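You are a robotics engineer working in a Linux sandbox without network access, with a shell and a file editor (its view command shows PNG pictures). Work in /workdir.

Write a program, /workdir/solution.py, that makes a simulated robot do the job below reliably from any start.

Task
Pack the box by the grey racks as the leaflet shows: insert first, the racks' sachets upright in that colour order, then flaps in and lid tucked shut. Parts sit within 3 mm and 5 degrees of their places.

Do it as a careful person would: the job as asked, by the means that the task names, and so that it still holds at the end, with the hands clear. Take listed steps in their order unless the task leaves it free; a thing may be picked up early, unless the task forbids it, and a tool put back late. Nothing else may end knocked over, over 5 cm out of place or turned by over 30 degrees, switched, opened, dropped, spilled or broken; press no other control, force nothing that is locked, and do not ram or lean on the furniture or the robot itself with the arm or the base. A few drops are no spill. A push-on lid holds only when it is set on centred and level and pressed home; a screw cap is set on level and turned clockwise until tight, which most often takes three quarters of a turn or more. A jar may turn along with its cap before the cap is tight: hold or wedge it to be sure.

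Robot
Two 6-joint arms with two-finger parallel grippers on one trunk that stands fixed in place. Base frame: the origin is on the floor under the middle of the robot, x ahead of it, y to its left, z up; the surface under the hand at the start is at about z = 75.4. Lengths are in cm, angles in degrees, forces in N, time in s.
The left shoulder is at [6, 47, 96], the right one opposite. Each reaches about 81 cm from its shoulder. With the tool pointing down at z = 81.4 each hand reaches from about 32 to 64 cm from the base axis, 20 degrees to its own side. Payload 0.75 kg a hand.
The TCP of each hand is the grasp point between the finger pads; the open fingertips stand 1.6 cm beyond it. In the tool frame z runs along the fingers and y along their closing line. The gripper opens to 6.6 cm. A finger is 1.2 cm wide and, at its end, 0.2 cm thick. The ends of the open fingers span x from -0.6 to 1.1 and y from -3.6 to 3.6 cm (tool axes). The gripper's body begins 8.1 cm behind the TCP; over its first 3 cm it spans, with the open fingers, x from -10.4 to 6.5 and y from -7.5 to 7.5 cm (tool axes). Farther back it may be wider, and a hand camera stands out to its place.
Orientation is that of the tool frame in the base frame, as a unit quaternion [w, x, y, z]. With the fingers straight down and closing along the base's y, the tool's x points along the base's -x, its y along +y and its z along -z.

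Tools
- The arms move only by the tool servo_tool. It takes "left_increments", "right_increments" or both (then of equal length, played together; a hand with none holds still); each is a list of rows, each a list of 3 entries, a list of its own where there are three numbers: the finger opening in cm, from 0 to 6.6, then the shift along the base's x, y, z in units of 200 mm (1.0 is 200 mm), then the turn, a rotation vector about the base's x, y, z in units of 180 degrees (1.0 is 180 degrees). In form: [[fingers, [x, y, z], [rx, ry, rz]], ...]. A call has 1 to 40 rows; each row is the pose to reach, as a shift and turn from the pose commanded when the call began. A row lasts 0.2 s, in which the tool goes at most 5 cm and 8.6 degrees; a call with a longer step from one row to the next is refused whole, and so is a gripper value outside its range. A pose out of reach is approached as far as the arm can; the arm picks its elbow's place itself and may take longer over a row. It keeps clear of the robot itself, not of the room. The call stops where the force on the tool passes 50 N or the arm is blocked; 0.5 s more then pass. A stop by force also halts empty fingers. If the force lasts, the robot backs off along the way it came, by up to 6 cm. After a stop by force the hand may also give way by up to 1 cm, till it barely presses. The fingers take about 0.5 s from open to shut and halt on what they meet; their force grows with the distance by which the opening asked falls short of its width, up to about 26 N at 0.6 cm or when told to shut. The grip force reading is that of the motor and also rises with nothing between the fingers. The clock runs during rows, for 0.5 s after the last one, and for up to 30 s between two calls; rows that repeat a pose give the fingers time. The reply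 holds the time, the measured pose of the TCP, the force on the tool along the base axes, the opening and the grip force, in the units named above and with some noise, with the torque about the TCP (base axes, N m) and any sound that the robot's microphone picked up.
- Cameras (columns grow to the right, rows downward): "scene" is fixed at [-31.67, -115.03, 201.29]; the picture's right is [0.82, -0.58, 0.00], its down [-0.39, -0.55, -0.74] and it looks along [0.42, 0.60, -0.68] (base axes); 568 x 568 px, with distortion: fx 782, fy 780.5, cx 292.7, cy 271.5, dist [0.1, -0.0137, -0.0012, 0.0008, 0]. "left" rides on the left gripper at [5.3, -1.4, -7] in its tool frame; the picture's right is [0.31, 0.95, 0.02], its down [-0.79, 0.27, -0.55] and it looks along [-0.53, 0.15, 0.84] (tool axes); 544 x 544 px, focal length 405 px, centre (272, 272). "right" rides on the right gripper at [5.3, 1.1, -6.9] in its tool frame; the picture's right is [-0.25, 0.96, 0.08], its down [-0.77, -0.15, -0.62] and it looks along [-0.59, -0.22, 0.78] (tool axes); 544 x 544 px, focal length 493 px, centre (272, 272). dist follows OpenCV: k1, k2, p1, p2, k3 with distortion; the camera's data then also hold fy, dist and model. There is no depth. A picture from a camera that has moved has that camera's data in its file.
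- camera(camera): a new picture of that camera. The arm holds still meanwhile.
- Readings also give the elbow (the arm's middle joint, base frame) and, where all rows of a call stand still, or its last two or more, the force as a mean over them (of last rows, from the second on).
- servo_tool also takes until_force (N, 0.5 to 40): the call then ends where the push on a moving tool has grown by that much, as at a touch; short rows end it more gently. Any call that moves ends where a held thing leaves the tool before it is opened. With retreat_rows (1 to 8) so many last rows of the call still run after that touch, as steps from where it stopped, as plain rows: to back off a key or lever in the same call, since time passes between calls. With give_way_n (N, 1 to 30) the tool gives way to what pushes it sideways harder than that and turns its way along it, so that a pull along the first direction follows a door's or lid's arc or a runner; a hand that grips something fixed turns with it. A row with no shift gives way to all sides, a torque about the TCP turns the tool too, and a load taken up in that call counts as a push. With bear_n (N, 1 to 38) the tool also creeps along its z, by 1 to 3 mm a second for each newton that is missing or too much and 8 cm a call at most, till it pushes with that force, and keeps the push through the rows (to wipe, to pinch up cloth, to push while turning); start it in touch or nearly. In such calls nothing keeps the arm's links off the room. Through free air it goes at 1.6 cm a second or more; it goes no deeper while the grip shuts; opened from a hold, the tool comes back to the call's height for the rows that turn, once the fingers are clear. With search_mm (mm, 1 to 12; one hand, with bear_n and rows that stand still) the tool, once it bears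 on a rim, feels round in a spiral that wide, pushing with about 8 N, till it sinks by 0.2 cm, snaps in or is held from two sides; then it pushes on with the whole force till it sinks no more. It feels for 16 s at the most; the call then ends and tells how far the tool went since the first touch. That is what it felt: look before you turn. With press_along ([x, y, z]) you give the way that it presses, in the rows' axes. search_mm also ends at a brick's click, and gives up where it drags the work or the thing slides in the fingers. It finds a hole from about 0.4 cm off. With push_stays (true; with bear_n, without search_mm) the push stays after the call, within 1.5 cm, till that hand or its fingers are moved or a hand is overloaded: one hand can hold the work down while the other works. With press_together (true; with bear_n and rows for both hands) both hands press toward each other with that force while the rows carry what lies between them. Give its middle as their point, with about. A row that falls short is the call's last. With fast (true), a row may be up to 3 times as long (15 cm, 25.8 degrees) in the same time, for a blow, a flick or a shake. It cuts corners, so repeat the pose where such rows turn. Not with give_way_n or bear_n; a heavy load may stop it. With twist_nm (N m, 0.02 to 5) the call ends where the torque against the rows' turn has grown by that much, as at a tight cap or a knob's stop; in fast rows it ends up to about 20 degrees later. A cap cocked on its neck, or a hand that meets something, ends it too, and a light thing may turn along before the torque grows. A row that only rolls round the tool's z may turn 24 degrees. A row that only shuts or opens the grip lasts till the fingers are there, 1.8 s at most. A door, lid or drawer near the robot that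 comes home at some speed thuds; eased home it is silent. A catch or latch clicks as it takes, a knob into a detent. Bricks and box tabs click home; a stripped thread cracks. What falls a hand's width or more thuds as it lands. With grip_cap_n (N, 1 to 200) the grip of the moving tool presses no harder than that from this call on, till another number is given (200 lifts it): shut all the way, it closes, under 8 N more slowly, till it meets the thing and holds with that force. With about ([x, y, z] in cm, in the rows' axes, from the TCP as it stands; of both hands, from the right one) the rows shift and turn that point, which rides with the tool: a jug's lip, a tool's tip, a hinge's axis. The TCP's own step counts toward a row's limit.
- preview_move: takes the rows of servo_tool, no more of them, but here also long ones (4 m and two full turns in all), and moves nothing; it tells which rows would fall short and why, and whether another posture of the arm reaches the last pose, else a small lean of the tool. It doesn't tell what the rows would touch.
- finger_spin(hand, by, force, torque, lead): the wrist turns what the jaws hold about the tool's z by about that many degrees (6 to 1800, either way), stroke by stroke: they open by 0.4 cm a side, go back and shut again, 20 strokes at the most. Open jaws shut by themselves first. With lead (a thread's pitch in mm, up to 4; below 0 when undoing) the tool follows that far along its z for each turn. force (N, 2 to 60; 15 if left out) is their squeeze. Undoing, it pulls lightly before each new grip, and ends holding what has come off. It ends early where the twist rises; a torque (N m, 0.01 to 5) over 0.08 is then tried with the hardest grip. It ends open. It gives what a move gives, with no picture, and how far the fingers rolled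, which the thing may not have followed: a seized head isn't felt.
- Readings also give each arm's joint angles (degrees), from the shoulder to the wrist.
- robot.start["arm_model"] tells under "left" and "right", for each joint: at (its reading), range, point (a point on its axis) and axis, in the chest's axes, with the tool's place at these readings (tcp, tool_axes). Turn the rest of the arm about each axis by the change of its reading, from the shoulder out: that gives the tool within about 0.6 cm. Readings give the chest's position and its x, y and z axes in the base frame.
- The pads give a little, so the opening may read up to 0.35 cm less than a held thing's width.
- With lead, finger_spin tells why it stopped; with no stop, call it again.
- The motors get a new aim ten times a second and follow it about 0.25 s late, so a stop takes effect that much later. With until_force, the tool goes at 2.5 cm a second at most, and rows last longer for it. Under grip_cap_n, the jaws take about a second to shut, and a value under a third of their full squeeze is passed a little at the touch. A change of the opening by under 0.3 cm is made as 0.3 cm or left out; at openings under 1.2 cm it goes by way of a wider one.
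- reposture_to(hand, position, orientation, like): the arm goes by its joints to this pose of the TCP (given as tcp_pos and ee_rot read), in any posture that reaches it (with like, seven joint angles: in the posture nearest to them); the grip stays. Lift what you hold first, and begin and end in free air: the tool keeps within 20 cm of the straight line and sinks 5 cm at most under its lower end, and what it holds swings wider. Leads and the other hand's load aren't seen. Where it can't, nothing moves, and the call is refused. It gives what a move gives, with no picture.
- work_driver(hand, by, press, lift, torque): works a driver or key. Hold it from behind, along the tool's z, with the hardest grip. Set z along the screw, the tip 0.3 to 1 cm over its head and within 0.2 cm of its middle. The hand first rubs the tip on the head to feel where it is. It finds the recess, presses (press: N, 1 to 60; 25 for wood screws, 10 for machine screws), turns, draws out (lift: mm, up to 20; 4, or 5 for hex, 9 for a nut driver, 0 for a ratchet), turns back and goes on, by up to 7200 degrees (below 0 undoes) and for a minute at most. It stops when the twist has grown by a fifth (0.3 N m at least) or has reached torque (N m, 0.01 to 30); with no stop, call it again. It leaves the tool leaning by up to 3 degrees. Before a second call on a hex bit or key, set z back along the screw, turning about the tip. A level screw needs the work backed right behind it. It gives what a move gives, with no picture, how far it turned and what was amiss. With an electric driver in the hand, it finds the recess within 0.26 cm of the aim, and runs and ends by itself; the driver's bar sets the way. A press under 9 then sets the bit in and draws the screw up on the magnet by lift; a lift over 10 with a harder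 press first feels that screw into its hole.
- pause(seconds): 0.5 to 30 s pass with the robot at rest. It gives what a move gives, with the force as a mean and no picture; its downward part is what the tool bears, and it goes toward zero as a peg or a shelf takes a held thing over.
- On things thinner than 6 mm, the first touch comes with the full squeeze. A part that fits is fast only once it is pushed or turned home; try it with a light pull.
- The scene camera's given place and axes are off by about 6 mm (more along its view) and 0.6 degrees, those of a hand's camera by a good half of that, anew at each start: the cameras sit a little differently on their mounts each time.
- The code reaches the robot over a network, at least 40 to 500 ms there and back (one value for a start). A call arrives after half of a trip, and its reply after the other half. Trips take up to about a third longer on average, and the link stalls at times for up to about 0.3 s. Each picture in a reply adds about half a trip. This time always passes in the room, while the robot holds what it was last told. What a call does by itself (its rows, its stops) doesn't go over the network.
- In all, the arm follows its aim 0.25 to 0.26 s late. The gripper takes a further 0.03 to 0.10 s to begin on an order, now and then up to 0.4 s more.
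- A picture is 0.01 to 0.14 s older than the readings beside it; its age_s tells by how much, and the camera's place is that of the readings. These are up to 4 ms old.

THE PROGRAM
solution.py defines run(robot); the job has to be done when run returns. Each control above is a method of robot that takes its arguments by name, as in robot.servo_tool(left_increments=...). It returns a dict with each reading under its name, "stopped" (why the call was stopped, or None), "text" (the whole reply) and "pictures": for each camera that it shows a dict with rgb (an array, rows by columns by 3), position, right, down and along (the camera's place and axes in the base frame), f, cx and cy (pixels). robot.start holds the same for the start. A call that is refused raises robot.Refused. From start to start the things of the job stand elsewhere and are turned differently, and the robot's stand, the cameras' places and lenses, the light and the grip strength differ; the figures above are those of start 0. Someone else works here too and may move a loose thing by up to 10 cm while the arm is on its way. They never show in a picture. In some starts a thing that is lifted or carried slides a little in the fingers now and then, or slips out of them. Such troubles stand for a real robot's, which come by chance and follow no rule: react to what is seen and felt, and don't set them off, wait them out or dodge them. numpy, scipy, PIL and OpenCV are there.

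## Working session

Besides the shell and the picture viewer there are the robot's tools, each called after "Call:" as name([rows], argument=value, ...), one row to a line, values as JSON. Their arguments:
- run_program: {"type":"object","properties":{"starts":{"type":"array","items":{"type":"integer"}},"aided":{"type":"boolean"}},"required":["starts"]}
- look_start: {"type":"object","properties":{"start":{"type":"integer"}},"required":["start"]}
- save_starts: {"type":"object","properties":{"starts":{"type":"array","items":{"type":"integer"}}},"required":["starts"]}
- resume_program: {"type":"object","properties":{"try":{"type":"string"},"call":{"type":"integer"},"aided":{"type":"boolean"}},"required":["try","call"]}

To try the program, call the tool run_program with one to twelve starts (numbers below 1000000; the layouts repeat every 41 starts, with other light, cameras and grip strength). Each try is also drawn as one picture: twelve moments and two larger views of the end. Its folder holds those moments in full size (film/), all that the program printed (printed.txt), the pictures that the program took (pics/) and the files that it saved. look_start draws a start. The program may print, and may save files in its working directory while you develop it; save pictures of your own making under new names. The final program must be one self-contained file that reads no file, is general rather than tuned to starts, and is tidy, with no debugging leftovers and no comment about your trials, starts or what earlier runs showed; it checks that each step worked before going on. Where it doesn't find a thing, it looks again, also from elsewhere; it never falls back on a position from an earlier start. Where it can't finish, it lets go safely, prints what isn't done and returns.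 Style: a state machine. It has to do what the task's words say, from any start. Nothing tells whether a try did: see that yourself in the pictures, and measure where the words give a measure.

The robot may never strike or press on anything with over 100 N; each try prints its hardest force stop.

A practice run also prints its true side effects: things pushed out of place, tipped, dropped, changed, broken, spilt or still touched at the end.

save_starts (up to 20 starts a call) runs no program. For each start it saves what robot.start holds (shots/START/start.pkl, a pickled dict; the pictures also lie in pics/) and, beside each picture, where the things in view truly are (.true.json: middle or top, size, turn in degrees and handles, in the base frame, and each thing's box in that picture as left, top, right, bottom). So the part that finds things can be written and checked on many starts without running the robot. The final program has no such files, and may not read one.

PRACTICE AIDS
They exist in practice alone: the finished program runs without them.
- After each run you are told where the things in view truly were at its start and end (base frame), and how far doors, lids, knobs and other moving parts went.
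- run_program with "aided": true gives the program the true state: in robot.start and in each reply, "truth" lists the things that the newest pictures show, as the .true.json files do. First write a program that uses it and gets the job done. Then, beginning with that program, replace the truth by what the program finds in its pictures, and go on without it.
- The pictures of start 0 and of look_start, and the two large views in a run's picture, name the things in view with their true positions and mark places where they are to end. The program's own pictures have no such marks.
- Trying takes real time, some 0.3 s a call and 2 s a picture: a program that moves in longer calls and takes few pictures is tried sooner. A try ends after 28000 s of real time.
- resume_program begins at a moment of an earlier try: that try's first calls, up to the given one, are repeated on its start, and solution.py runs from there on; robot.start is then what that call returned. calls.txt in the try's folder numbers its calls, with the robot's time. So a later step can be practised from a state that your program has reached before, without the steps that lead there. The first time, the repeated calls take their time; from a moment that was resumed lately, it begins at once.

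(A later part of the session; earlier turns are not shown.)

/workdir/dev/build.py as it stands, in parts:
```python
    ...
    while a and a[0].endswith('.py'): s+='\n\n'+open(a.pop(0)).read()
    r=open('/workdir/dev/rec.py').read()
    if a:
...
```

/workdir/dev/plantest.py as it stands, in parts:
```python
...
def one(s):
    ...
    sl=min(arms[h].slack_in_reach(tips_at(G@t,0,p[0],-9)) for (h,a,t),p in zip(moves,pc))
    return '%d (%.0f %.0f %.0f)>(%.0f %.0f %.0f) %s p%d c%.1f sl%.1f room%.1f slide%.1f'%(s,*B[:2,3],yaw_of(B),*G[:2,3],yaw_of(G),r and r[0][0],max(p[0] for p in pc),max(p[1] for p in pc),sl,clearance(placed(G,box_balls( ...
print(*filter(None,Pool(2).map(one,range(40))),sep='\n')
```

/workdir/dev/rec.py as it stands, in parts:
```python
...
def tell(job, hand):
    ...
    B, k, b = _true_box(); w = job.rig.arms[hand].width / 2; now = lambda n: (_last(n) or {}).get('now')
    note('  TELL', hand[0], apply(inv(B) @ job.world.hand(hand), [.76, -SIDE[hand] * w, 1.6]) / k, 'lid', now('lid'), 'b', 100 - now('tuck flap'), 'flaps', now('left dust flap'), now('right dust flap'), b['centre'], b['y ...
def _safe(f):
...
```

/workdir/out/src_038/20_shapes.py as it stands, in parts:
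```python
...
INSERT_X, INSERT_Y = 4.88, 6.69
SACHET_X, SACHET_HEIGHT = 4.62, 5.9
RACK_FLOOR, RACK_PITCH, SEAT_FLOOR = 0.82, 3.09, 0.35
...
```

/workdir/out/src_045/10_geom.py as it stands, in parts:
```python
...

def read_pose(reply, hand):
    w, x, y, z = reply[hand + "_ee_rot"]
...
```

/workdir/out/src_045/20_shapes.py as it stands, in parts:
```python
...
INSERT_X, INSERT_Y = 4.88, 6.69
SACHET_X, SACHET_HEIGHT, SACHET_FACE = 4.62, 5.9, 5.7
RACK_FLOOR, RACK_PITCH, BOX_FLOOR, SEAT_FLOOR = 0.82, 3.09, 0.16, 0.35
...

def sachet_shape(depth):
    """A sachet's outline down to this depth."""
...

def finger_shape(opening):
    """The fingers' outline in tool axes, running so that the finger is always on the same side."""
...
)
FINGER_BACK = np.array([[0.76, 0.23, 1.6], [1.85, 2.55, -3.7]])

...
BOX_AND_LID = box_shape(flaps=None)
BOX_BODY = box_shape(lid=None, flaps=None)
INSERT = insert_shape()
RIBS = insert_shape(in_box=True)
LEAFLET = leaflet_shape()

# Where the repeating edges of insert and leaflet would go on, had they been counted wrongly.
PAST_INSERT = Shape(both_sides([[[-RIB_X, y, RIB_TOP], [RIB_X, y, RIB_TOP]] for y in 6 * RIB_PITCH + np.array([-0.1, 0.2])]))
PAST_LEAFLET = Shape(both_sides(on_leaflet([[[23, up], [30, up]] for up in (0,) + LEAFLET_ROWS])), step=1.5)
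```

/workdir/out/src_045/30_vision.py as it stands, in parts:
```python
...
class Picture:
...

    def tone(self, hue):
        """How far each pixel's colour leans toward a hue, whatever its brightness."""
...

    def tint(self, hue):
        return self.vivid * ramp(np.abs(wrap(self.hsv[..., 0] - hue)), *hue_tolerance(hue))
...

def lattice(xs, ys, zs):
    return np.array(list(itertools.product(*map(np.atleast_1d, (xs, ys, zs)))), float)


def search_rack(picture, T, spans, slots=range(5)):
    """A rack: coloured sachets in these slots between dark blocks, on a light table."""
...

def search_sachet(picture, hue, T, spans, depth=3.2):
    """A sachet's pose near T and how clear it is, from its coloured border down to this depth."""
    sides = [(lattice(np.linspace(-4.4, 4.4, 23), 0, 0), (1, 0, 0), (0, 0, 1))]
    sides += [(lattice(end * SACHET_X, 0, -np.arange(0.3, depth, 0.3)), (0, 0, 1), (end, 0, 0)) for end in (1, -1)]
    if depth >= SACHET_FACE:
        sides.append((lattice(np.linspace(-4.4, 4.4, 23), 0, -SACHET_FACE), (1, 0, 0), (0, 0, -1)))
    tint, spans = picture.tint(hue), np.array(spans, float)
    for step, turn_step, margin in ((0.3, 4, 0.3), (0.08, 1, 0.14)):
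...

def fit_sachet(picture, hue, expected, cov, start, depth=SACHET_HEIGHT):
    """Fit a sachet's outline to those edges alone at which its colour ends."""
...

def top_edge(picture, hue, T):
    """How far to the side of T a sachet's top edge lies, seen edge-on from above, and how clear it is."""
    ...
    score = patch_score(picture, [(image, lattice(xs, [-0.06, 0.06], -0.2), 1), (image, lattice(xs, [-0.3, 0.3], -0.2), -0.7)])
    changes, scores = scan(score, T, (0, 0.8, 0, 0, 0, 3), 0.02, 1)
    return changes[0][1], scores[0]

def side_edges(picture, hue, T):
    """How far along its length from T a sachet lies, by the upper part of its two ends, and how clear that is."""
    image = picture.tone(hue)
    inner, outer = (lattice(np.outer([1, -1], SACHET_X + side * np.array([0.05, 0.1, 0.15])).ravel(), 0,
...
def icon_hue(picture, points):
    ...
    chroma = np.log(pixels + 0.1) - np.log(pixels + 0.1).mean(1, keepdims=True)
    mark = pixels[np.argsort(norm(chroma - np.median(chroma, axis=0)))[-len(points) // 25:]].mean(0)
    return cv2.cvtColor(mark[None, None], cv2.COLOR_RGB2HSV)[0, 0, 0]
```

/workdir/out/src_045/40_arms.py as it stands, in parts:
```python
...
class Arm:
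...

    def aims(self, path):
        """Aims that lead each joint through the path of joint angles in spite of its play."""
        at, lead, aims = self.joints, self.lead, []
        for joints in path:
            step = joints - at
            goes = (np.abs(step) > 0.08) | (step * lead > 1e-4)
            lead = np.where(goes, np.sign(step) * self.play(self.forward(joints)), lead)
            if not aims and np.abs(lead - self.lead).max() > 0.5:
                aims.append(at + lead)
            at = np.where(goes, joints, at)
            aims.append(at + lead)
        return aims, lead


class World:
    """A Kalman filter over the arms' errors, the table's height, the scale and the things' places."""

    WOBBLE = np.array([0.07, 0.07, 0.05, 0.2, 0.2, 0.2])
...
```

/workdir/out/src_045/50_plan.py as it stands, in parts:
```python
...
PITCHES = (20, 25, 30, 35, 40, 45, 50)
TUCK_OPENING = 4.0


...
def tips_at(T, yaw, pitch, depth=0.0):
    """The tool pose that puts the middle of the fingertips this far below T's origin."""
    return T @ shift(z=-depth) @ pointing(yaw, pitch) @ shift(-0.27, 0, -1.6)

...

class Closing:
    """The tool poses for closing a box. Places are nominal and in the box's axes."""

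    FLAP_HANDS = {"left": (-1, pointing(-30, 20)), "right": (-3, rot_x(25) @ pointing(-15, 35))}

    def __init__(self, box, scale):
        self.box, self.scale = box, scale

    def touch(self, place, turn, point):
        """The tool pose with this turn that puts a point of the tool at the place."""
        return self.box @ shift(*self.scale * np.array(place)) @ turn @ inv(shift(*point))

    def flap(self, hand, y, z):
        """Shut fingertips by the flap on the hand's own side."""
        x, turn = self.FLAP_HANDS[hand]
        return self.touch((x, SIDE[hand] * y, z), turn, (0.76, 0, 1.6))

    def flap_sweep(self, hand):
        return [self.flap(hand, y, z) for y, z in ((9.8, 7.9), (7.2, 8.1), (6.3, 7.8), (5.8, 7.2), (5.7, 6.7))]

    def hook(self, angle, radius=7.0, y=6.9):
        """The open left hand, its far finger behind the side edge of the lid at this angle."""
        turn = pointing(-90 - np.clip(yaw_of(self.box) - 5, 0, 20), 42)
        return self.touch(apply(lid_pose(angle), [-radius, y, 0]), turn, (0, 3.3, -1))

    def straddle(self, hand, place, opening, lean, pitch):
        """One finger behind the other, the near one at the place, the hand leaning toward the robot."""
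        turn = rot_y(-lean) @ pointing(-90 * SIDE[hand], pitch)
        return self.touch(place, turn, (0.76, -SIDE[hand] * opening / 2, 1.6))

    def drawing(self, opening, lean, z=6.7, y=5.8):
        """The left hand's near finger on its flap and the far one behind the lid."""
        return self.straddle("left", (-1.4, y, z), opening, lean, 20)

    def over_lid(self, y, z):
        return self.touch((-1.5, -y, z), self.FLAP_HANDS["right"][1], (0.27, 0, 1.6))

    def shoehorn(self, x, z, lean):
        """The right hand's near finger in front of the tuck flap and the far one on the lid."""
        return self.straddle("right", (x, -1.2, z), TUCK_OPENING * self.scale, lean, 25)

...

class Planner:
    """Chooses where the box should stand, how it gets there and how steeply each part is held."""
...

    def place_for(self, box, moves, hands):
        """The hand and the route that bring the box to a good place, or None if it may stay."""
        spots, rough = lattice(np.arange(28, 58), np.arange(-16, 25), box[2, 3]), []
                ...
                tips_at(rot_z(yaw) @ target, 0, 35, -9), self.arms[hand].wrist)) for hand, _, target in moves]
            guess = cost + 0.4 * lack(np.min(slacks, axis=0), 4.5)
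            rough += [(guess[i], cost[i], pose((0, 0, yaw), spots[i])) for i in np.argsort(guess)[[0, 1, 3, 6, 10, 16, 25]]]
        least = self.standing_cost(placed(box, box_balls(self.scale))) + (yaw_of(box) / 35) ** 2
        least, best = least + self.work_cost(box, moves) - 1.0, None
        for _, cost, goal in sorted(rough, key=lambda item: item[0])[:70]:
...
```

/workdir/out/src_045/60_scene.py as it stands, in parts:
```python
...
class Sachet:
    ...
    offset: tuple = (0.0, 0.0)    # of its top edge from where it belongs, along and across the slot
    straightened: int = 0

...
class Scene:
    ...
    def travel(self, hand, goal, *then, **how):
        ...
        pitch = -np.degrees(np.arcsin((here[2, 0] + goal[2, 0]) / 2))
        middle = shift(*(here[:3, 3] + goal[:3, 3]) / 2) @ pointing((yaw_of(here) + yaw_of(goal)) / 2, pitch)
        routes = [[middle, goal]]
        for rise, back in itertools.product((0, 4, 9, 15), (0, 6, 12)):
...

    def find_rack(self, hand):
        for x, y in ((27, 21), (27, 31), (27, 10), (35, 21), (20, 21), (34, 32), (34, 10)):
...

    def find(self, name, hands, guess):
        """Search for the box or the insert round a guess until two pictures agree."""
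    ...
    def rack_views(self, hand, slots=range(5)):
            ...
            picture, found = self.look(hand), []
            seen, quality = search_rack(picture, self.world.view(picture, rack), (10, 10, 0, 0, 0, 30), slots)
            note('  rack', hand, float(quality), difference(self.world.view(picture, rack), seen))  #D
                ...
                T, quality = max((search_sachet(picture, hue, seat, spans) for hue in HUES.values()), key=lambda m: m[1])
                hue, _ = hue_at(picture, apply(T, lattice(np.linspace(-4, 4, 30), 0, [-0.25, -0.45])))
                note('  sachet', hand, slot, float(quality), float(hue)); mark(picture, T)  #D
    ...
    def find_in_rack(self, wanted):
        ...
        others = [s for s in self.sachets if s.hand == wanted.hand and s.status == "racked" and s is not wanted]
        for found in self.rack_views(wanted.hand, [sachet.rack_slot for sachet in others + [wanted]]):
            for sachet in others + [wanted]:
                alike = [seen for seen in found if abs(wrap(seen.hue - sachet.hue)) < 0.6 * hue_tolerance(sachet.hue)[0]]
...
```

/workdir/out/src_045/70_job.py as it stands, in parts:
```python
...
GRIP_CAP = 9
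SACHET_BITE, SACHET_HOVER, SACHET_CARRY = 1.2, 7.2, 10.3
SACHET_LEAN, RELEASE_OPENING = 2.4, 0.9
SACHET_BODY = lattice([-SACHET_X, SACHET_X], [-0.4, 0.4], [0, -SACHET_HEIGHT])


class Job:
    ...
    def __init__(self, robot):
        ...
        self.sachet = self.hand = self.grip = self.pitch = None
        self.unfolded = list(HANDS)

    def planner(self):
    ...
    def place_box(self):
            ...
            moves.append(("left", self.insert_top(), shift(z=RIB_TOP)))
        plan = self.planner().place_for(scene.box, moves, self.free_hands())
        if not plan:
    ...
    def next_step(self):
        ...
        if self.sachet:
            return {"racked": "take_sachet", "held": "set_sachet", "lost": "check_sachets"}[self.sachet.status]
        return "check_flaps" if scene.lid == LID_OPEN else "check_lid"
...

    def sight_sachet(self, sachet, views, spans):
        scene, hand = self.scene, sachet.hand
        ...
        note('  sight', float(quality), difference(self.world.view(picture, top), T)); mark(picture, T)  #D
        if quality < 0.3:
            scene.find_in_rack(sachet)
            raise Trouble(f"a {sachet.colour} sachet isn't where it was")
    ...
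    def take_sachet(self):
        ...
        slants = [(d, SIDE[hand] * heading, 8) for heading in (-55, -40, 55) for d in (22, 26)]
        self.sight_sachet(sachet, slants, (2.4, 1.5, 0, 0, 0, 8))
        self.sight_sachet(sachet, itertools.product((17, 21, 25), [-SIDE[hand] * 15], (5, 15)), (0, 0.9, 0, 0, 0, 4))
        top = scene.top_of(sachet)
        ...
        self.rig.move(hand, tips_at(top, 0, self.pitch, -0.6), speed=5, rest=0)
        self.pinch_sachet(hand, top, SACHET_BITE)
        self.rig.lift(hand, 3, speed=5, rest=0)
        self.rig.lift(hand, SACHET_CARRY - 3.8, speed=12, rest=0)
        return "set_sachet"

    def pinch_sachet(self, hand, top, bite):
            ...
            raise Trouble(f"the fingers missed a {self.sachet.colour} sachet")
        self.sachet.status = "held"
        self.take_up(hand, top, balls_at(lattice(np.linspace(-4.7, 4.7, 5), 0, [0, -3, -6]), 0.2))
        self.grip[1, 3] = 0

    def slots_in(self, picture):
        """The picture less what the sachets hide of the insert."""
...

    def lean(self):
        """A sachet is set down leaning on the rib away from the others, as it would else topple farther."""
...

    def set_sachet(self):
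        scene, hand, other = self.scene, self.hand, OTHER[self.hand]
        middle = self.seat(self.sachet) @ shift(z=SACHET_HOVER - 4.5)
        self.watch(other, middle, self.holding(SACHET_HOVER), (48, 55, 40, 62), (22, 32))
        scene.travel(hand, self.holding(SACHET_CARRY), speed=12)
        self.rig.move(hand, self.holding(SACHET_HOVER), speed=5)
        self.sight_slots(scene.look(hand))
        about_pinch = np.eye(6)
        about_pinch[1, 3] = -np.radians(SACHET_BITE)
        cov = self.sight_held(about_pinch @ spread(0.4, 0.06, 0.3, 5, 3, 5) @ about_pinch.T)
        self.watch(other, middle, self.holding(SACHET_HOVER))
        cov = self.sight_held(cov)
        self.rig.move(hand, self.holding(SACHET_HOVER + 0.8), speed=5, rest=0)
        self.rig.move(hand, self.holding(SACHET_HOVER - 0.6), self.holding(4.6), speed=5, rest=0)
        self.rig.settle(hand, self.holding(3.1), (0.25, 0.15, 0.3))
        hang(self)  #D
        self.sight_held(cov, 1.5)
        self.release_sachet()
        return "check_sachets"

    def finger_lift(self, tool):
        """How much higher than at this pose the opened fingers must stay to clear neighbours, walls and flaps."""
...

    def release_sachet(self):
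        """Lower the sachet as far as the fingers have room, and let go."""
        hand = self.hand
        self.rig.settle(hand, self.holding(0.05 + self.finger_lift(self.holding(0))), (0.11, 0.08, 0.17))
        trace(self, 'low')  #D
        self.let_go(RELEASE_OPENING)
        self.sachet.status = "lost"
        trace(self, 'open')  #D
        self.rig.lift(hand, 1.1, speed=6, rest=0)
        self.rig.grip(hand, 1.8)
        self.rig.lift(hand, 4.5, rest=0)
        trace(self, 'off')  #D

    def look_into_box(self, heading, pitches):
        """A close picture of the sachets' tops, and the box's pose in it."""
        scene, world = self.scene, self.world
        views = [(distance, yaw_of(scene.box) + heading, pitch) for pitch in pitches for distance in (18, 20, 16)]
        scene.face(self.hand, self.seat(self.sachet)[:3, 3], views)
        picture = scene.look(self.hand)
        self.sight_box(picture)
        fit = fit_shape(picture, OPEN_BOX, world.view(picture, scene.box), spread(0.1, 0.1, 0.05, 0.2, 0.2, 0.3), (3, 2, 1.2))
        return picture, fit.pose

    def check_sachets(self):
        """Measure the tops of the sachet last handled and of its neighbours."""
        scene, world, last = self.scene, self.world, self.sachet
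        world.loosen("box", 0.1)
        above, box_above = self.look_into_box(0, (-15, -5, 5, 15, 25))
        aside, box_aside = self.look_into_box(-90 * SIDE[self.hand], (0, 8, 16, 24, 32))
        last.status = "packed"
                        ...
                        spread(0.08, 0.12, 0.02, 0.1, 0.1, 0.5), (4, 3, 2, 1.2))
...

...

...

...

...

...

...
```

```bash
cd /workdir && cat dev/ed.py dev/dry.py dev/x_noclose.py && cat > /tmp/e1.py <<'E'
exec(open('/workdir/dev/ed.py').read())
# --- vision
sub(30,'''    mark = pixels[np.argsort(norm(chroma - np.median(chroma, axis=0)))[-len(points) // 25:]].mean(0)
''','''    mark = pixels[np.argsort(norm(chroma - np.median(chroma, axis=0)))[-len(points) // 25:]].mean(0)
    mark /= np.median(pixels, axis=0) ** 0.75
''')
cut(30,'    def tone(self, hue):','    def tint(self','''    def tone(self, hue, T):
        """How strongly each pixel has the very colour of the sachet at T, whatever its brightness."""
        chroma = np.log(self.rgb / self.white + 0.05)
        chroma -= chroma.mean(2, keepdims=True)
        uv = self.project(apply(T, SACHET_BORDER))
        own = np.float32(unit(self.at(self.tint(hue), uv) @ self.at(chroma, uv)))
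        return np.maximum(chroma @ own - 1.5 * norm(np.cross(chroma, own)), 0)

''')
cut(30,'def fit_sachet(','def top_edge(','''def fit_sachet(picture, hue, expected, cov, start):
    """Fit a sachet's outline to those edges alone at which its colour ends."""
    toned = copy.copy(picture)
    toned.log = np.dstack([picture.tone(hue, start) * (-0.3 if inv(start)[1, 3] > 0 else 0.3)] * 3)
    return fit_shape(toned, SACHET, expected, cov, (12, 8, 5, 3, 2.5), start, darker=True)


''')
sub(30,"image = picture.tone(hue)","image = picture.tone(hue, T)")
sub(30,'''def search_sachet(picture, hue, T, spans, depth=3.2):
    """A sachet's pose near T and how clear it is, from its coloured border down to this depth."""''','''def search_sachet(picture, hue, T, spans):
    """A sachet's pose near T and how clear it is, from the upper half of its coloured border."""''')
sub(30,"-np.arange(0.3, depth, 0.3)","-np.arange(0.3, 3.2, 0.3)")
sub(30,'''    if depth >= SACHET_FACE:
        sides.append((lattice(np.linspace(-4.4, 4.4, 23), 0, -SACHET_FACE), (1, 0, 0), (0, 0, -1)))
''','')
sub(20,"SACHET_X, SACHET_HEIGHT, SACHET_FACE = 4.62, 5.9, 5.7","SACHET_X, SACHET_HEIGHT = 4.62, 5.9")
cut(20,'def sachet_shape(depth):','def finger_shape','''def sachet_shape():
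    """A sachet's outline, whose long edges lie a little within its corners."""
    a, b, c, d = ([x * SACHET_X, 0, z] for x, z in ((-1, -5.8), (-1, -0.1), (1, -0.1), (1, -5.8)))
    return Shape([[a, b], [b, c], [c, d], [d, a]], step=0.3)


''')
cut(30,'def lattice(','def search_rack','')
sub(10,'def read_pose(','''def lattice(xs, ys, zs):
    return np.array(list(itertools.product(*map(np.atleast_1d, (xs, ys, zs)))), float)


def read_pose(''')
sub(20,'''BOX_BODY = box_shape(lid=None, flaps=None)
''','''BOX_BODY = Shape(box_shape(lid=None, flaps=None).edges, box_shape(lid=(12, TUCK_OPEN), flaps=None).faces)
''')
sub(20,'''LEAFLET = leaflet_shape()
''','''LEAFLET = leaflet_shape()
SACHET = sachet_shape()
SACHET_BORDER = lattice(np.linspace(-4, 4, 30), 0, [-0.25, -0.45])
SACHET_BODY = lattice([-SACHET_X, SACHET_X], [-0.4, 0.4], [0, -SACHET_HEIGHT])
''')
sub(70,"SACHET_BODY = lattice([-SACHET_X, SACHET_X], [-0.4, 0.4], [0, -SACHET_HEIGHT])\n","")
sub(60,"apply(T, lattice(np.linspace(-4, 4, 30), 0, [-0.25, -0.45]))","apply(T, SACHET_BORDER)")
# --- arms
cut(40,'    def aims(self, path):','\n\nclass World','''    def aims(self, path):
        """Aims that lead each joint through the path of joint angles in spite of its play and its lag."""
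        at, lead, step, aims = self.joints, self.lead, np.zeros(6), []
        for joints in path:
            if ((np.abs(step) > 2) & (step * (joints - at) < 0)).any():
                aims += [at + lead] * 2
            step = joints - at
            goes = (np.abs(step) > 0.08) | (step * lead > 1e-4)
            lead = np.where(goes, np.sign(step) * self.play(self.forward(joints)), lead)
            if not aims and np.abs(lead - self.lead).max() > 0.5:
                aims.append(at + lead)
            at = np.where(goes, joints, at)
            aims.append(at + lead)
        return aims, lead
''')
# --- scene
sub(60,'''        middle = shift(*(here[:3, 3] + goal[:3, 3]) / 2) @ pointing((yaw_of(here) + yaw_of(goal)) / 2, pitch)
''','''        yaw = np.mean([wrap(yaw_of(T) + 50 * SIDE[hand]) for T in (here, goal)]) - 50 * SIDE[hand]
        middle = shift(*(here[:3, 3] + goal[:3, 3]) / 2) @ pointing(yaw, pitch)
''')
cut(60,'    def find_rack(self, hand):','    def find(self','''    def find_rack(self, hand, slots=range(5)):
        """Look for a rack from the front, where its slots can be counted; they hold sachets in these slots."""
        spots = [(x, SIDE[hand] * y) for x, y in ((39, 21), (39, 31), (39, 10), (47, 21), (32, 21), (46, 32), (46, 10))]
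        if hand in self.racks:
            spots.insert(0, self.where(self.racks[hand])[:2, 3])
        for x, y in spots:
            self.travel(hand, shift(x - 12, y, 106) @ pointing(0, -8), opening=6.6)
            picture = self.look(hand)
            below = self.world.view(picture, shift(x, y, self.world.table))
            seen, quality = search_rack(picture, below, (15, 12, 0, 0, 0, 45), slots)
            note('  rack', hand, float(quality))  #D
            if quality > 0.7:
                self.racks[hand] = Sighting(hand, picture.joints, seen)
                return
        raise Trouble(f"the {hand} rack can't be found")

''')
sub(60,"(10, 10, 0, 0, 0, 30), slots)","(1.8, 1.2, 0, 0, 0, 5), slots)")
sub(60,'''        for found in self.rack_views(wanted.hand, [sachet.rack_slot for sachet in others + [wanted]]):
''','''        slots = [sachet.rack_slot for sachet in others + [wanted]]
        self.find_rack(wanted.hand, slots)
        for found in self.rack_views(wanted.hand, slots):
''')
# --- closing geometry
cut(50,'class Closing:','class Planner','''class Closing:
    """The tool poses for closing a box. Places are nominal and in the box's axes."""

    RIGHT_TURN = rot_x(25) @ pointing(-15, 35)

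    def __init__(self, box, scale):
        self.box, self.scale = box, scale
        self.line = np.clip(3 - box[1, 3], -1, 3)    # along which the two hands work against each other

    def touch(self, place, turn, point):
        """The tool pose with this turn that puts a point of the tool at the place."""
        return self.box @ shift(*self.scale * np.array(place)) @ turn @ inv(shift(*point))

    def straddle(self, hand, place, opening, lean, pitch):
        """One finger behind the other, the near one at the place, the hand leaning toward the robot."""
        turn = rot_y(-lean) @ pointing(-90 * SIDE[hand], pitch)
        return self.touch(place, turn, (0.76, -SIDE[hand] * opening / 2, 1.6))

    def flap(self, hand, y, z):
        """Shut fingertips by the flap on the hand's own side."""
        if hand == "left":
            return self.straddle(hand, (-2.6, y + np.clip(z - 7.1, 0, 0.7), z), 0, 15, 30)
        return self.touch((-3, -y, z), self.RIGHT_TURN, (0.76, 0, 1.6))

    def flap_sweep(self, hand):
        return [self.flap(hand, y, z) for y, z in ((9.8, 7.9), (7.2, 8.0), (6.3, 7.8), (5.8, 7.2), (5.7, 6.4))]

    def hook(self, angle, radius=7.0, y=6.9):
        """The open left hand, its far finger behind the side edge of the lid at this angle."""
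        turn = pointing(-90 - np.clip(yaw_of(self.box) - 5, 0, 20), 42)
        return self.touch(apply(lid_pose(angle), [-radius, y, 0]), turn, (0, 3.3, -1))

    def drawing(self, opening, lean, z=6.7, y=5.8):
        """The left hand's near finger on its flap and the far one behind the lid."""
        return self.straddle("left", (-1.4, y, z), opening, lean, 20)

    def over_lid(self, y, z):
        return self.touch((-1.5, -y, z), self.RIGHT_TURN, (0.27, 0, 1.6))

    def on_lid(self, angle, radius, below, opening, lean):
        """The right hand astride the tuck flap's crease, its near finger so far below the lid at this angle."""
        place = apply(lid_pose(angle), [-radius, self.line - 1.2, -below])
        return self.straddle("right", place, opening, lean - angle, 32)

    def backstop(self, yaw, behind, aside=0.0, above=0.0):
        """The left hand's shut fingers, their flank by the lid's hinge."""
        return self.touch(LID_HINGE + (behind, self.line + aside, above), pointing(yaw, 40), (1.1, -0.95, -0.05))

    def extremes(self):
        return {"left": [self.hook(127), self.backstop(-95, 2)],
                "right": [self.flap("right", 10, 11), self.on_lid(22, 12.5, -3, 6.3, 23), self.on_lid(0, 10, 0, 3, 0)]}


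''')
sub(50,"TUCK_OPENING = 4.0\n","")
E
python3 /tmp/e1.py && python3 - <<'E'
exec(open('/workdir/dev/lib.py').read())
c=Closing(shift(44,0,75),1)
def room(L,lo,R,ro):
    a,b=placed(L,hand_balls(lo)),placed(R,hand_balls(ro));d=norm(a[:,None,:3]-b[:,:3])-a[:,3:]-b[:,3];return round(d.min(),1),tuple(int(i) for i in np.unravel_index(d.argmin(),d.shape))
print([room(l,0,r,0) for l,r in zip(c.flap_sweep('left'),c.flap_sweep('right'))])
print(room(c.drawing(6.6,27),6.6,c.flap_sweep('right')[-1],0),room(c.drawing(5,36),5,c.flap_sweep('right')[-1],0))
for yaw in(-108,-90):
  print([room(c.backstop(yaw,0),0,c.on_lid(*a),a[3]) for a in((22,12.5,-2,6.3,23),(22,12.5,2.46,6.3,23),(22,8.9,2.46,6.3,28),(15,11.5,1.03,3,20),(15,9.4,1.03,3,20),(6,9.4,1.03,3,20),(6,10.6,-.2,3,-4),(-2,10.6,-.2,3,-4))])
E
```

```text
def sub(f,a,b):
    f=_f(f);s=open(f).read();assert s.count(a)==1,(f,a,s.count(a));open(f,'w').write(s.replace(a,b))
def cut(f,a,z,b):
    f=_f(f);s=open(f).read();assert s.count(a)==1,(f,a,s.count(a));i=s.index(a);j=s.index(z,i) if z else len(s);open(f,'w').write(s[:i]+b+s[j:])
def _f(f):
    import glob;return glob.glob('/workdir/src/%d_*.py'%f)[0] if isinstance(f,int) else '/workdir/'+f
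exec(open('/workdir/dev/lib.py').read())
from multiprocessing import Pool
import time
SHOW=list(map(int,sys.argv[1:]));ORDER=['orange','yellow','green','red','purple']
def one(s):
    t0=time.time();T=truth(s);S=T['sachets']
    if len(S)<10: return None
    st=start(s);arms={h:Arm(st,h) for h in HANDS};b=T['box'];k=b['size'][0]/14;z=b['centre'][2]-3.3*k
    B=pose((0,0,b['yaw']+90),b['centre'][:2]+[z]);I=pose((0,0,wrap(T['insert']['yaw']+90+20,180)-20),T['insert']['centre'][:2]+[z])
    stand=[block(I,[-5,-6.8,0],[5,6.8,12])];moves=[('left',I@shift(z=2.7),shift(z=2.8))];used=set();R=[]
    for h,g in zip(HANDS,(S[:5],S[5:])):
        c=np.array([t['centre'] for t in g]);d=np.median(-np.diff(c,axis=0),0);Rk=pose((0,0,np.degrees(np.arctan2(-d[0],d[1]))),[*c.mean(0)[:2],z]);R.append(Rk)
        l=apply(inv(Rk),c);stand.append(block(Rk,[l[:,0].min()-4.7,-7.8*k,0],[l[:,0].max()+4.7,7.8*k,16]))
        for t,p in zip(g,l):
            slot=2*ORDER.index(NAME[t['name'].split()[0]]);slot+=slot in used;used.add(slot)
            moves.append((h,Rk@shift(p[0],p[1],6.7*k),scaled(box_seat(slot),k)))
    lf=T.get('leaflet') or (survey(s)[2]['leaflet'] if s in SURVEYED else None)
    Lf,kl=(pose((0,0,lf['yaw']+90),lf['centre'][:2]+[z])@shift(-lf['size'][1]/2),lf['size'][0]/42.4) if lf else (shift(*(R[1][:3,3]+[9,-11,0])),1)
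    leaf=block(Lf@rot_y(15),[0,-21.2*kl,0],[4,21.2*kl,30.6*kl])
    P=Planner(arms,k,leaf,stand,min(r[0,3] for r in R)-4)
    r=P.place_for(B,moves);G=r[1][-1] if r else B
    pc=[P.pitch_for(h,a,G@t,G) for h,a,t in moves]
    sl=min(arms[h].slack_in_reach(tips_at(G@t,0,p[0],-9)) for (h,a,t),p in zip(moves,pc))
    class F: start=st;Refused=RuntimeError
    J=Job(F());W=J.world;Sc=J.scene;W.x[:2]=z,k;W.put('box',G,.1);Sc.known.add('box');Sc.leaflet=True;Sc.leaflet_block=lambda:leaf
    Sc.racks=dict(zip(HANDS,R));Sc.where=lambda T,h=0:T;msgs=[];worst={'j5':0,'jump':0,'apart':99,'margin':99,'wx':99};state=['']
    for h,a in J.rig.arms.items():
        a.mount=shift(5.3,-1.3*SIDE[h],-7);a.joints=J.rig.path(h,[shift(27,SIDE[h]*21,106)@pointing(0,-8)],16)[-1]
    globals().update(note=lambda *a:msgs.append(state[0]+str(a[1:])[:14]) if 'TIGHT' in a[0] else 0,tell=lambda *a:0,sachets=lambda *a:0,edge_support=lambda *a:0)
    def gb(routes,speed=16,opening=None,**kw):
        for h,ps in routes.items():
            a=J.rig.arms[h];p=J.rig.path(h,ps,speed)
            if opening is not None: a.width=opening
            if p is None: raise Trouble('reach '+h+str(apply(inv(G),ps[-1][:3,3])))
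            if s in SHOW: print(state[0],h,'wx %.0f jump %.0f'%(np.abs(np.array(p)[:,4]).min(),np.abs(np.diff([a.joints]+p,axis=0)).max()),p[-1].round())
            for q in p:
                worst['jump']=max(worst['jump'],np.abs(q-a.joints).max());a.joints=q;worst['j5']=max(worst['j5'],abs(q[3]))
                worst['margin']=min(worst['margin'],(q-a.range[:,0]).min(),(a.range[:,1]-q).min());worst['wx']=min(worst['wx'],abs(q[4]))
                u,v=(placed(W.hand(g),Sc.balls(g)) for g in HANDS);d=float((norm(u[:,None,:3]-v[:,:3])-u[:,None,3]-v[:,3]).min())
                if d<worst['apart']: worst['apart']=d;state[1:]=[state[0]]
    J.rig.go_both=gb;Sc.look=lambda h:Sighting(h,J.rig.arms[h].joints,None);Sc.spot=lambda *a:True
    try:
        for state[0] in 'fold_flaps check_flaps lower_lid check_lid tuck_lid check_lid'.split(): getattr(J,state[0])()
    except Trouble as e: msgs.append(state[0]+' '+str(e))
    if s==0: print(arms['left'].range.T)
    return '%d (%.0f %.0f %.0f) %s %s %s'%(s,*G[:2,3],yaw_of(G),' '.join('%s %.0f'%i for i in worst.items()),state[1][:3],msgs or '')
print(*filter(None,Pool(2).map(one,SHOW or range(40))),sep='\n')
def _stop(self):
    self.scene.park('right'); self.scene.locate('box', 'left', 24, yaw_of(self.scene.box), -12); sachets(self); return 'done'
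Job.check_flaps = _stop
[(np.float64(11.4), (8, 0)), (np.float64(6.4), (8, 0)), (np.float64(4.6), (8, 0)), (np.float64(3.1), (8, 0)), (np.float64(2.9), (8, 0))]
(np.float64(1.0), (8, 0)) (np.float64(0.2), (8, 0))
[(np.float64(0.2), (8, 16)), (np.float64(2.4), (8, 1)), (np.float64(1.1), (15, 14)), (np.float64(3.2), (8, 1)), (np.float64(2.1), (8, 1)), (np.float64(3.4), (8, 1)), (np.float64(1.3), (8, 8)), (np.float64(3.2), (8, 1))]
[(np.float64(0.5), (8, 16)), (np.float64(2.7), (8, 1)), (np.float64(1.0), (16, 14)), (np.float64(3.5), (8, 1)), (np.float64(2.4), (8, 1)), (np.float64(3.7), (8, 1)), (np.float64(1.4), (8, 8)), (np.float64(3.4), (8, 8))]
```

```bash
cd /workdir && cat > /tmp/e2.py <<'E'
exec(open('/workdir/dev/ed.py').read())
sub(50,"lean - angle, 32)","lean - angle, 38)")
sub(50,"def on_lid(self, angle, radius, below, opening, lean):","def on_lid(self, angle, radius, below, opening, lean, aside=0.0):")
sub(50,"[-radius, self.line - 1.2, -below]","[-radius, self.line - 1.2 - aside, -below]")
sub(50,"def place_for(self, box, moves, hands):","def place_for(self, box, moves, hands, gain):")
sub(50,"or None if it may stay.","or None if that doesn't gain so much.")
sub(50,"self.work_cost(box, moves) - 1.0, None","self.work_cost(box, moves) - gain, None")
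sub(50,"np.min(slacks, axis=0), 4.5)","np.min(slacks, axis=0, initial=9), 4.5)")
sub(70,"moves, self.free_hands())","moves, self.free_hands(), 6 if self.packed() else 1)")
sub(70,"SACHET_BITE, SACHET_HOVER, SACHET_CARRY = 1.2, 7.2, 10.3","SACHET_BITE, SACHET_HOVER, SACHET_CARRY = 1.2, 8.6, 10.3")
sub(70,"def sight_sachet(self, sachet, views, spans):","def sight_sachet(self, sachet, views, spans, least):")
sub(70,"if quality < 0.3:\n            scene.find_in_rack","if quality < least:\n            scene.find_in_rack")
sub(70,"(2.4, 1.5, 0, 0, 0, 8))","(2.4, 1.5, 0, 0, 0, 8), 0.3)")
sub(70,"(0, 0.9, 0, 0, 0, 4))","(0, 0.9, 0, 0, 0, 4), 0.15)")
cut(70,'    def slots_in(self, picture):','    def lean(self):','''    def box_in(self, picture):
        """The box's pose as this one picture shows it."""
        self.sight_box(picture)
        return fit_shape(picture, OPEN_BOX, self.world.view(picture, self.scene.box), spread(0.1, 0.1, 0.08, 0.25, 0.25, 0.3),
                         (3, 2, 1.2)).pose

    def sight_held(self, cov):
        """See with the other hand where the sachet hangs over the box. Takes and gives the doubt about that."""
        scene, world, hue, picture = self.scene, self.world, self.sachet.hue, self.rig.look(OTHER[self.hand])
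        T, quality = search_sachet(picture, hue, world.view(picture, self.held()), (2, 0, 1.2, 0, 12, 0))
        if quality < 0.15:
            raise Trouble(f"the {self.sachet.colour} sachet can't be seen in the hand")
        before = scene.box
        over_box = inv(before) @ self.held()
        expected = self.box_in(scene.past_other_hand(picture).without(apply(T, SACHET_BODY))) @ scaled(over_box, 1 / world.scale)
        slip = difference(expected, T) * [1, 0, 1, 0, 1, 0]
        cov = cov + spread(*difference(before, scene.box)) + spread(*slip) * (norm(slip / [1, 1, 1, 9, 9, 9]) > 0.8)
        fit = fit_sachet(picture, hue, expected, cov + spread(0.03, 0.03, 0.03, 0.2, 0.2, 0.2), T)
        note('  held', float(quality), float(fit.support), fit.change); mark(picture, fit.pose, SACHET)  #D
        self.grip = inv(world.hand(self.hand)) @ scene.box @ nudged(over_box, fit.change)
        hang(self)  #D
        return fit.cov

''')
cut(70,'    def set_sachet(self):','    def finger_lift','''    def set_sachet(self):
        """Measure the sachet over its slot from two sides, and lower it as far as the fingers have room."""
        hand, other = self.hand, OTHER[self.hand]
        middle = self.seat(self.sachet) @ shift(z=SACHET_HOVER - 5.5)
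        self.watch(other, middle, self.holding(SACHET_HOVER), (48, 55, 40, 62), (27, 35))
        self.scene.travel(hand, self.holding(SACHET_CARRY), speed=12)
        self.rig.settle(hand, self.holding(SACHET_HOVER), (0.6, 0.6, 0.5))
        about_pinch = np.eye(6)
        about_pinch[1, 3] = -np.radians(SACHET_BITE)
        cov = self.sight_held(about_pinch @ spread(0.4, 0.2, 0.3, 5, 3, 5) @ about_pinch.T)
        self.watch(other, middle, self.holding(SACHET_HOVER))
        self.sight_held(cov)
        self.rig.move(hand, self.holding(SACHET_HOVER - 1.8), self.holding(4.6), speed=5, rest=0)
        self.rig.settle(hand, self.holding(3.1), (0.25, 0.12, 0.3))
        hang(self)  #D
        self.rig.settle(hand, self.holding(0.05 + self.finger_lift(self.holding(0))), (0.11, 0.08, 0.17))
        trace(self, 'low')  #D
        return "release_sachet"

''')
cut(70,'    def release_sachet(self):','    def push(self','''    def release_sachet(self):
        """Let go, then shut the fingers just above the seat: they take the sachet again if it hasn't sunk in."""
        hand, tool = self.hand, self.world.hand(self.hand)
        rise = self.seat(self.sachet)[2, 3] + SACHET_BITE - apply(tool, FINGERTIPS)[2]
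        raised = moved(self.held(), (0, 0, rise))
        self.let_go(RELEASE_OPENING)
        self.sachet.status = "lost"
        self.rig.lift(hand, rise, speed=6, rest=0)
        self.rig.grip(hand, 0)
        trace(self, 'test')  #D
        if self.rig.arms[hand].squeezes:
            return self.draw_out(hand, raised)
        self.rig.lift(hand, 4, opening=1.8, rest=0)
        return "check_sachet"

    def look_into_box(self, heading, pitches):
        """A close picture of the sachets' tops, and the box's pose in it."""
        scene = self.scene
        views = [(distance, yaw_of(scene.box) + heading, pitch) for pitch in pitches for distance in (18, 20, 16)]
        scene.face(self.hand, self.seat(self.sachet)[:3, 3], views)
        picture = scene.look(self.hand)
        return picture, self.box_in(picture)

    def sight_ribs(self, picture, box):
        """Follow the insert, which has a little play in the box."""
        scene = self.scene
        bodies = [apply(box @ box_seat(slot), SACHET_BODY) for slot in range(self.sachet.slot + 1)]
        fit = fit_shape(picture.without(*bodies), RIBS, box @ scene.insert_in_box @ shift(z=BOX_FLOOR),
                        spread(0.08, 0.12, 0.02, 0.1, 0.1, 0.5), (4, 3, 2, 1.2))
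        note('  ribs', float(fit.support), fit.count, fit.change)  #D
        if fit.support > 0.7:
            scene.insert_in_box = nudged(scene.insert_in_box, fit.change * [1, 1, 0, 0, 0, 1])

    def check_sachet(self):
        """Measure from above and from the side where the sachet's top edge has come to rest."""
        scene, sachet = self.scene, self.sachet
        self.world.loosen("box", 0.1)
        picture, box = self.look_into_box(0, (-15, -5, 5, 15, 25))
        self.sight_ribs(picture, box)
        seat = scaled(inv(scene.box) @ self.seat(sachet), 1 / self.world.scale)
        across, edge = top_edge(picture, sachet.hue, box @ seat)
        mark(picture, box @ seat @ shift(y=across), _TOP)  #D
        picture, box = self.look_into_box(-90 * SIDE[self.hand], (0, 8, 16, 24, 32))
        T, border = search_sachet(picture, sachet.hue, box @ seat @ shift(y=across), (0, 0, 0.5, 0, 2, 0))
        along_slot, ends = side_edges(picture, sachet.hue, T)
        sachet.offset = along_slot * (ends > 0.13), across
        mark(picture, T @ shift(along_slot)); top_note(self, sachet, edge, border, ends)  #D
        if edge < 0.15 or border < 0.15:
            return "seek_sachet"
        if abs(across) > 0.58 or (abs(sachet.offset[0]) > 0.36 and sachet.retaken < 1):
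            return "retake_sachet"
        sachet.status = "packed"
        return "next_step"

    def retake_sachet(self):
        """Take a sachet that stands wrongly in the box by its top edge."""
        scene, sachet, hand = self.scene, self.sachet, self.hand
        sachet.retaken += 1
        top = self.seat(sachet) @ shift(*sachet.offset)
        self.pitch, _ = self.planner().pitch_for(hand, top, top, scene.box)
        scene.travel(hand, tips_at(top, 0, self.pitch, -5), opening=RELEASE_OPENING)
        self.rig.move(hand, tips_at(top, 0, self.pitch, -2.6), speed=5)
        self.rig.settle(hand, tips_at(top, 0, self.pitch, -1.0), (0.3, 0.12, 0.3))
        self.pinch_sachet(hand, top, SACHET_BITE - min(self.finger_lift(tips_at(top, 0, self.pitch, SACHET_BITE)), 0.6))
        return self.draw_out(hand, top)

    def seek_sachet(self):
        if not self.scene.find_in_rack(self.sachet):
            raise Trouble(f"a {self.sachet.colour} sachet is neither in its slot nor in its rack")
        self.sachet.status = "racked"
        return "next_step"

''')
sub(70,'''        self.pinch_sachet(hand, top, SACHET_BITE)
        self.rig.lift(hand, 3, speed=5, rest=0)
        self.rig.lift(hand, SACHET_CARRY - 3.8, speed=12, rest=0)
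        return "set_sachet"
''','''        self.pinch_sachet(hand, top, SACHET_BITE)
        return self.draw_out(hand, top)
''')
sub(70,'''        self.sachet.status = "held"
        self.take_up(hand, top, balls_at(lattice(np.linspace(-4.7, 4.7, 5), 0, [0, -3, -6]), 0.2))
        self.grip[1, 3] = 0
''','''
    def draw_out(self, hand, top):
        self.sachet.status = "held"
        self.take_up(hand, top, balls_at(lattice(np.linspace(-4.7, 4.7, 5), 0, [0, -3, -6]), 0.2))
        self.grip[1, 3] = 0
        self.rig.lift(hand, 3, speed=5, rest=0)
        self.rig.lift(hand, self.seat(self.sachet)[2, 3] + SACHET_CARRY - self.held()[2, 3], speed=12, rest=0)
        return "set_sachet"
''')
sub(70,'"lost": "check_sachets"','"lost": "check_sachet"')
sub(60,"straightened: int = 0","retaken: int = 0")
sub(20,"FINGER_BACK = ","FINGERTIPS = np.array([0.27, 0, 1.6])\nFINGER_BACK = ")
sub(50,"shift(-0.27, 0, -1.6)","shift(*-FINGERTIPS)")
sub(50,"self.RIGHT_TURN, (0.27, 0, 1.6))","self.RIGHT_TURN, FINGERTIPS)")
sub(30,'''    changes, scores = scan(score, T, (0, 0.8, 0, 0, 0, 3), 0.02, 1)
    return changes[0][1], scores[0]''','''    changes, scores = scan(score, T @ shift(y=-0.6), (0, 1.25, 0, 0, 0, 3), 0.02, 1)
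    return changes[0][1] - 0.6, scores[0]''')
# closing
cut(70,'    def check_flaps(self):','    def lower_lid','''    def check_flaps(self):
        scene = self.scene
        scene.park("right")
        scene.locate("box", "left", 26, yaw_of(scene.box), 0)
        sachets(self)  #D
        return "fold_flaps" if scene.shapes["box"] is OPEN_BOX or self.open_flaps(scene.look("left")) else "lower_lid"

    def fold_flaps(self):
        """Fold both flaps at once, so that the box isn't pushed aside."""
        scene = self.scene
        closing = Closing(scene.box, self.world.scale)
        for hand in HANDS:
            self.rig.grip(hand, 0)
            scene.travel(hand, closing.flap(hand, 10, 11), closing.flap_sweep(hand)[0])
        scene.shapes["box"] = BOX_AND_LID
        self.rig.go_both({hand: closing.flap_sweep(hand)[1:] for hand in HANDS}, speed=2.5, touching=True)
        tell(self, 'left'); tell(self, 'right')  #D
        for hand in HANDS:
            self.push(hand, closing.flap(hand, 5.7, 9), closing.flap(hand, 9, 13), speed=6)
        return "check_flaps"

''')
sub(70,"        self.unfolded = list(HANDS)\n","")
sub(70,'''        scene.travel("right", closing.flap("right", 7.5, 11), opening=0)
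''','''        self.rig.grip("right", 0)
        scene.travel("right", closing.flap("right", 7.5, 11))
''')
cut(70,'    def tuck_lid(self):','    def finish','''    def tuck_lid(self):
        """With a backstop behind the box, crease the tuck flap by its edge, then lead it in by its face."""
        scene, closing = self.scene, Closing(self.scene.box, self.world.scale)
        yaw, high, low = self.planner().backstop_yaw(scene.box), min(scene.lid, 22), np.clip(scene.lid - 1, 13, 15)

        def work(*stages, **how):
            self.push("right", *(closing.on_lid(*stage) for stage in stages), opening=stages[-1][3], **how)

        scene.travel("right", closing.on_lid(scene.lid + 10, 12.8, 2.5, 6.3, 23, 5), opening=6.3)
        self.rig.grip("left", 0)
        scene.travel("left", closing.backstop(yaw, 2, 6, 5))
        self.rig.move("left", closing.backstop(yaw, 1.8, 0, 1.5), speed=8)
        self.rig.settle("left", closing.backstop(yaw, 1.6), (0.6, 0.4, 0.25))
        self.push("left", closing.backstop(yaw, -0.1))
        work((scene.lid + 5, 12.8, 2.5, 6.3, 23, 2), (high, 12.6, 2.5, 6.3, 23), speed=4)
        for radius in (10.5, 9.8, 9.3, 8.9):
            work((high, radius, 2.5, 6.3, 28))
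        work((high, 11.5, 2.5, 6.3, 28), (high, 11.8, 0, 6.3, 20), speed=4)
        work((high, 11.8, 0, 3, 20), rest=4)
        scene.look('right'); scene.look('left')  #D
        work((low, 11.6, 1.03, 3, 20))
        for radius in (10.2, 9.8, 9.4):
            work((low, radius, 1.03, 3, 20))
        scene.look('right')  #D
        work((10, 9.4, 1.03, 3, 20))
        work((5.5, 9.4, 1.03, 3, 20))
        work((5.5, 10.5, 0.9, 3, 18))
        work((5.5, 10.6, -0.2, 3, -4))
        work((-3, 10.6, -0.5, 3, -10))
        work((10, 10.6, -3, 3, 10, 3), speed=6)
        self.push("left", closing.backstop(yaw, 1.5), closing.backstop(yaw, 2, 10, 5), speed=6)
        return "check_lid"

    def press_lid(self):
        closing = Closing(self.scene.box, self.world.scale)
        self.scene.travel("right", closing.on_lid(0, 9.3, -5, 2, 0), opening=2)
        self.push("right", closing.on_lid(0, 9.3, -2, 2, 0), closing.on_lid(0, 9.3, 0.9, 2, 0))
        self.push("right", closing.on_lid(0, 9.3, -5, 2, 0), speed=6)
        return "check_lid"

''')
sub(70,'("next_step", "check_lid", "check_sachets", "place_box")','("next_step", "check_lid", "check_flaps", "check_sachet", "place_box")')
sub('dev/rec.py',"_REC.log[-1][2].get('heard') or '')","_REC.log[-1][2].get('heard') or '', 'L', apply(inv(B) @ job.world.hand('left'), [1.1, -.95, -.05])[::2] / k, 'w', 2 * w, 'F', _REC.log[-1][2]['right_wrist_force'][::2], _REC.log[-1][2]['left_wrist_force'][0])")
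E
python3 /tmp/e2.py && cat > dev/x_close.py <<'E'
def _next(self):
    if self.scene.shapes['box'] is EMPTY_BOX: self.scene.shapes['box'] = OPEN_BOX
    for s in self.scene.sachets: s.status = 'racked'
    return "check_flaps" if self.scene.lid == LID_OPEN else "check_lid"
Job.next_step = _next
E
python3 dev/build.py final && python3 dev/lint.py; python3 dev/build.py dev/x_close.py; sed -i "s/P.place_for(B,moves)/P.place_for(B,moves,HANDS,1)/; s/P.slide(B,G)/P.slide(B,G,HANDS)/" dev/dry.py dev/plantest.py; sed -i "s/for state\[0\] in 'fold_flaps check_flaps lower_lid check_lid tuck_lid check_lid'.split(): getattr(J,state\[0\])()/for state[0] in 'check_flaps fold_flaps check_flaps lower_lid check_lid tuck_lid check_lid press_lid'.split(): getattr(J,state[0])();Sc.lid=Sc.lid or 30/" dev/dry.py; python3 dev/dry.py | tail -38 | cut -c1-130 | sed 's/j5 [0-9]* //; s/margin/m/; s/jump/j/; s/apart/ap/' | paste - - 
```

```text
[(1881, 134)] 1893
 [ 175.   70.  178.  175.  126.  175.]]	0 (36 0 -5) j 41 ap -0 m 19 wx 10 low 
1 (40 -1 -0) j 31 ap -0 m 15 wx 17 low 	2 (37 -2 -10) j 37 ap -0 m 16 wx 8 low 
3 (40 10 25) j 22 ap 0 m 8 wx 7 low 	4 (47 2 5) j 30 ap -0 m 15 wx 16 low 
5 (40 5 20) j 18 ap -1 m 22 wx 9 low ["tuck_lid('right', 3.34"]	6 (40 0 -0) j 31 ap 0 m 18 wx 16 low 
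7 (37 0 -0) j 32 ap 0 m 21 wx 14 low 	8 (42 -1 -5) j 31 ap 0 m 16 wx 12 low 
9 (36 3 10) j 24 ap -1 m 27 wx 7 low 	10 (38 -4 -10) j 32 ap -0 m 16 wx 7 low 
11 (40 0 -0) j 34 ap -0 m 15 wx 15 low 	12 (40 10 20) j 24 ap -0 m 13 wx 5 low 
13 (44 7 20) j 21 ap -0 m 9 wx 9 low 	14 (34 -3 -10) j 39 ap -0 m 16 wx 4 low 
15 (41 -8 -10) j 20 ap -0 m 10 wx 10 low 	16 (43 5 15) j 23 ap -1 m 19 wx 9 low 
18 (44 0 -0) j 30 ap -1 m 15 wx 15 low 	19 (43 3 10) j 26 ap 0 m 15 wx 12 low 
20 (36 1 -0) j 33 ap -1 m 22 wx 13 low 	21 (41 -2 -5) j 34 ap -0 m 15 wx 12 low 
22 (40 2 10) j 23 ap 0 m 21 wx 12 low 	23 (38 0 -5) j 45 ap -0 m 15 wx 11 low 
25 (37 0 -0) j 30 ap -0 m 21 wx 15 low 	26 (41 -2 -5) j 34 ap -0 m 15 wx 13 low 
28 (33 3 5) j 28 ap -0 m 28 wx 7 low 	29 (38 2 10) j 24 ap -0 m 24 wx 9 low 
30 (39 -4 -5) j 30 ap 0 m 16 wx 12 low 	31 (35 2 5) j 29 ap 0 m 25 wx 8 low 
32 (40 0 -0) j 36 ap -0 m 14 wx 15 low 	33 (42 6 25) j 17 ap -0 m 12 wx 11 low ["tuck_lid('right', 13.6"]
34 (43 -1 -0) j 28 ap -0 m 16 wx 16 low ["tuck_lid('right', 4.03"]	35 (38 -4 -10) j 33 ap -0 m 16 wx 7 low 
36 (45 -1 -0) j 29 ap 0 m 16 wx 15 low 	37 (38 -3 -5) j 33 ap -0 m 16 wx 11 low 
38 (39 6 10) j 29 ap 0 m 24 wx 9 low 	39 (39 11 25) j 26 ap 0 m 9 wx 5 low ["tuck_lid('right', 8.98"]
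```

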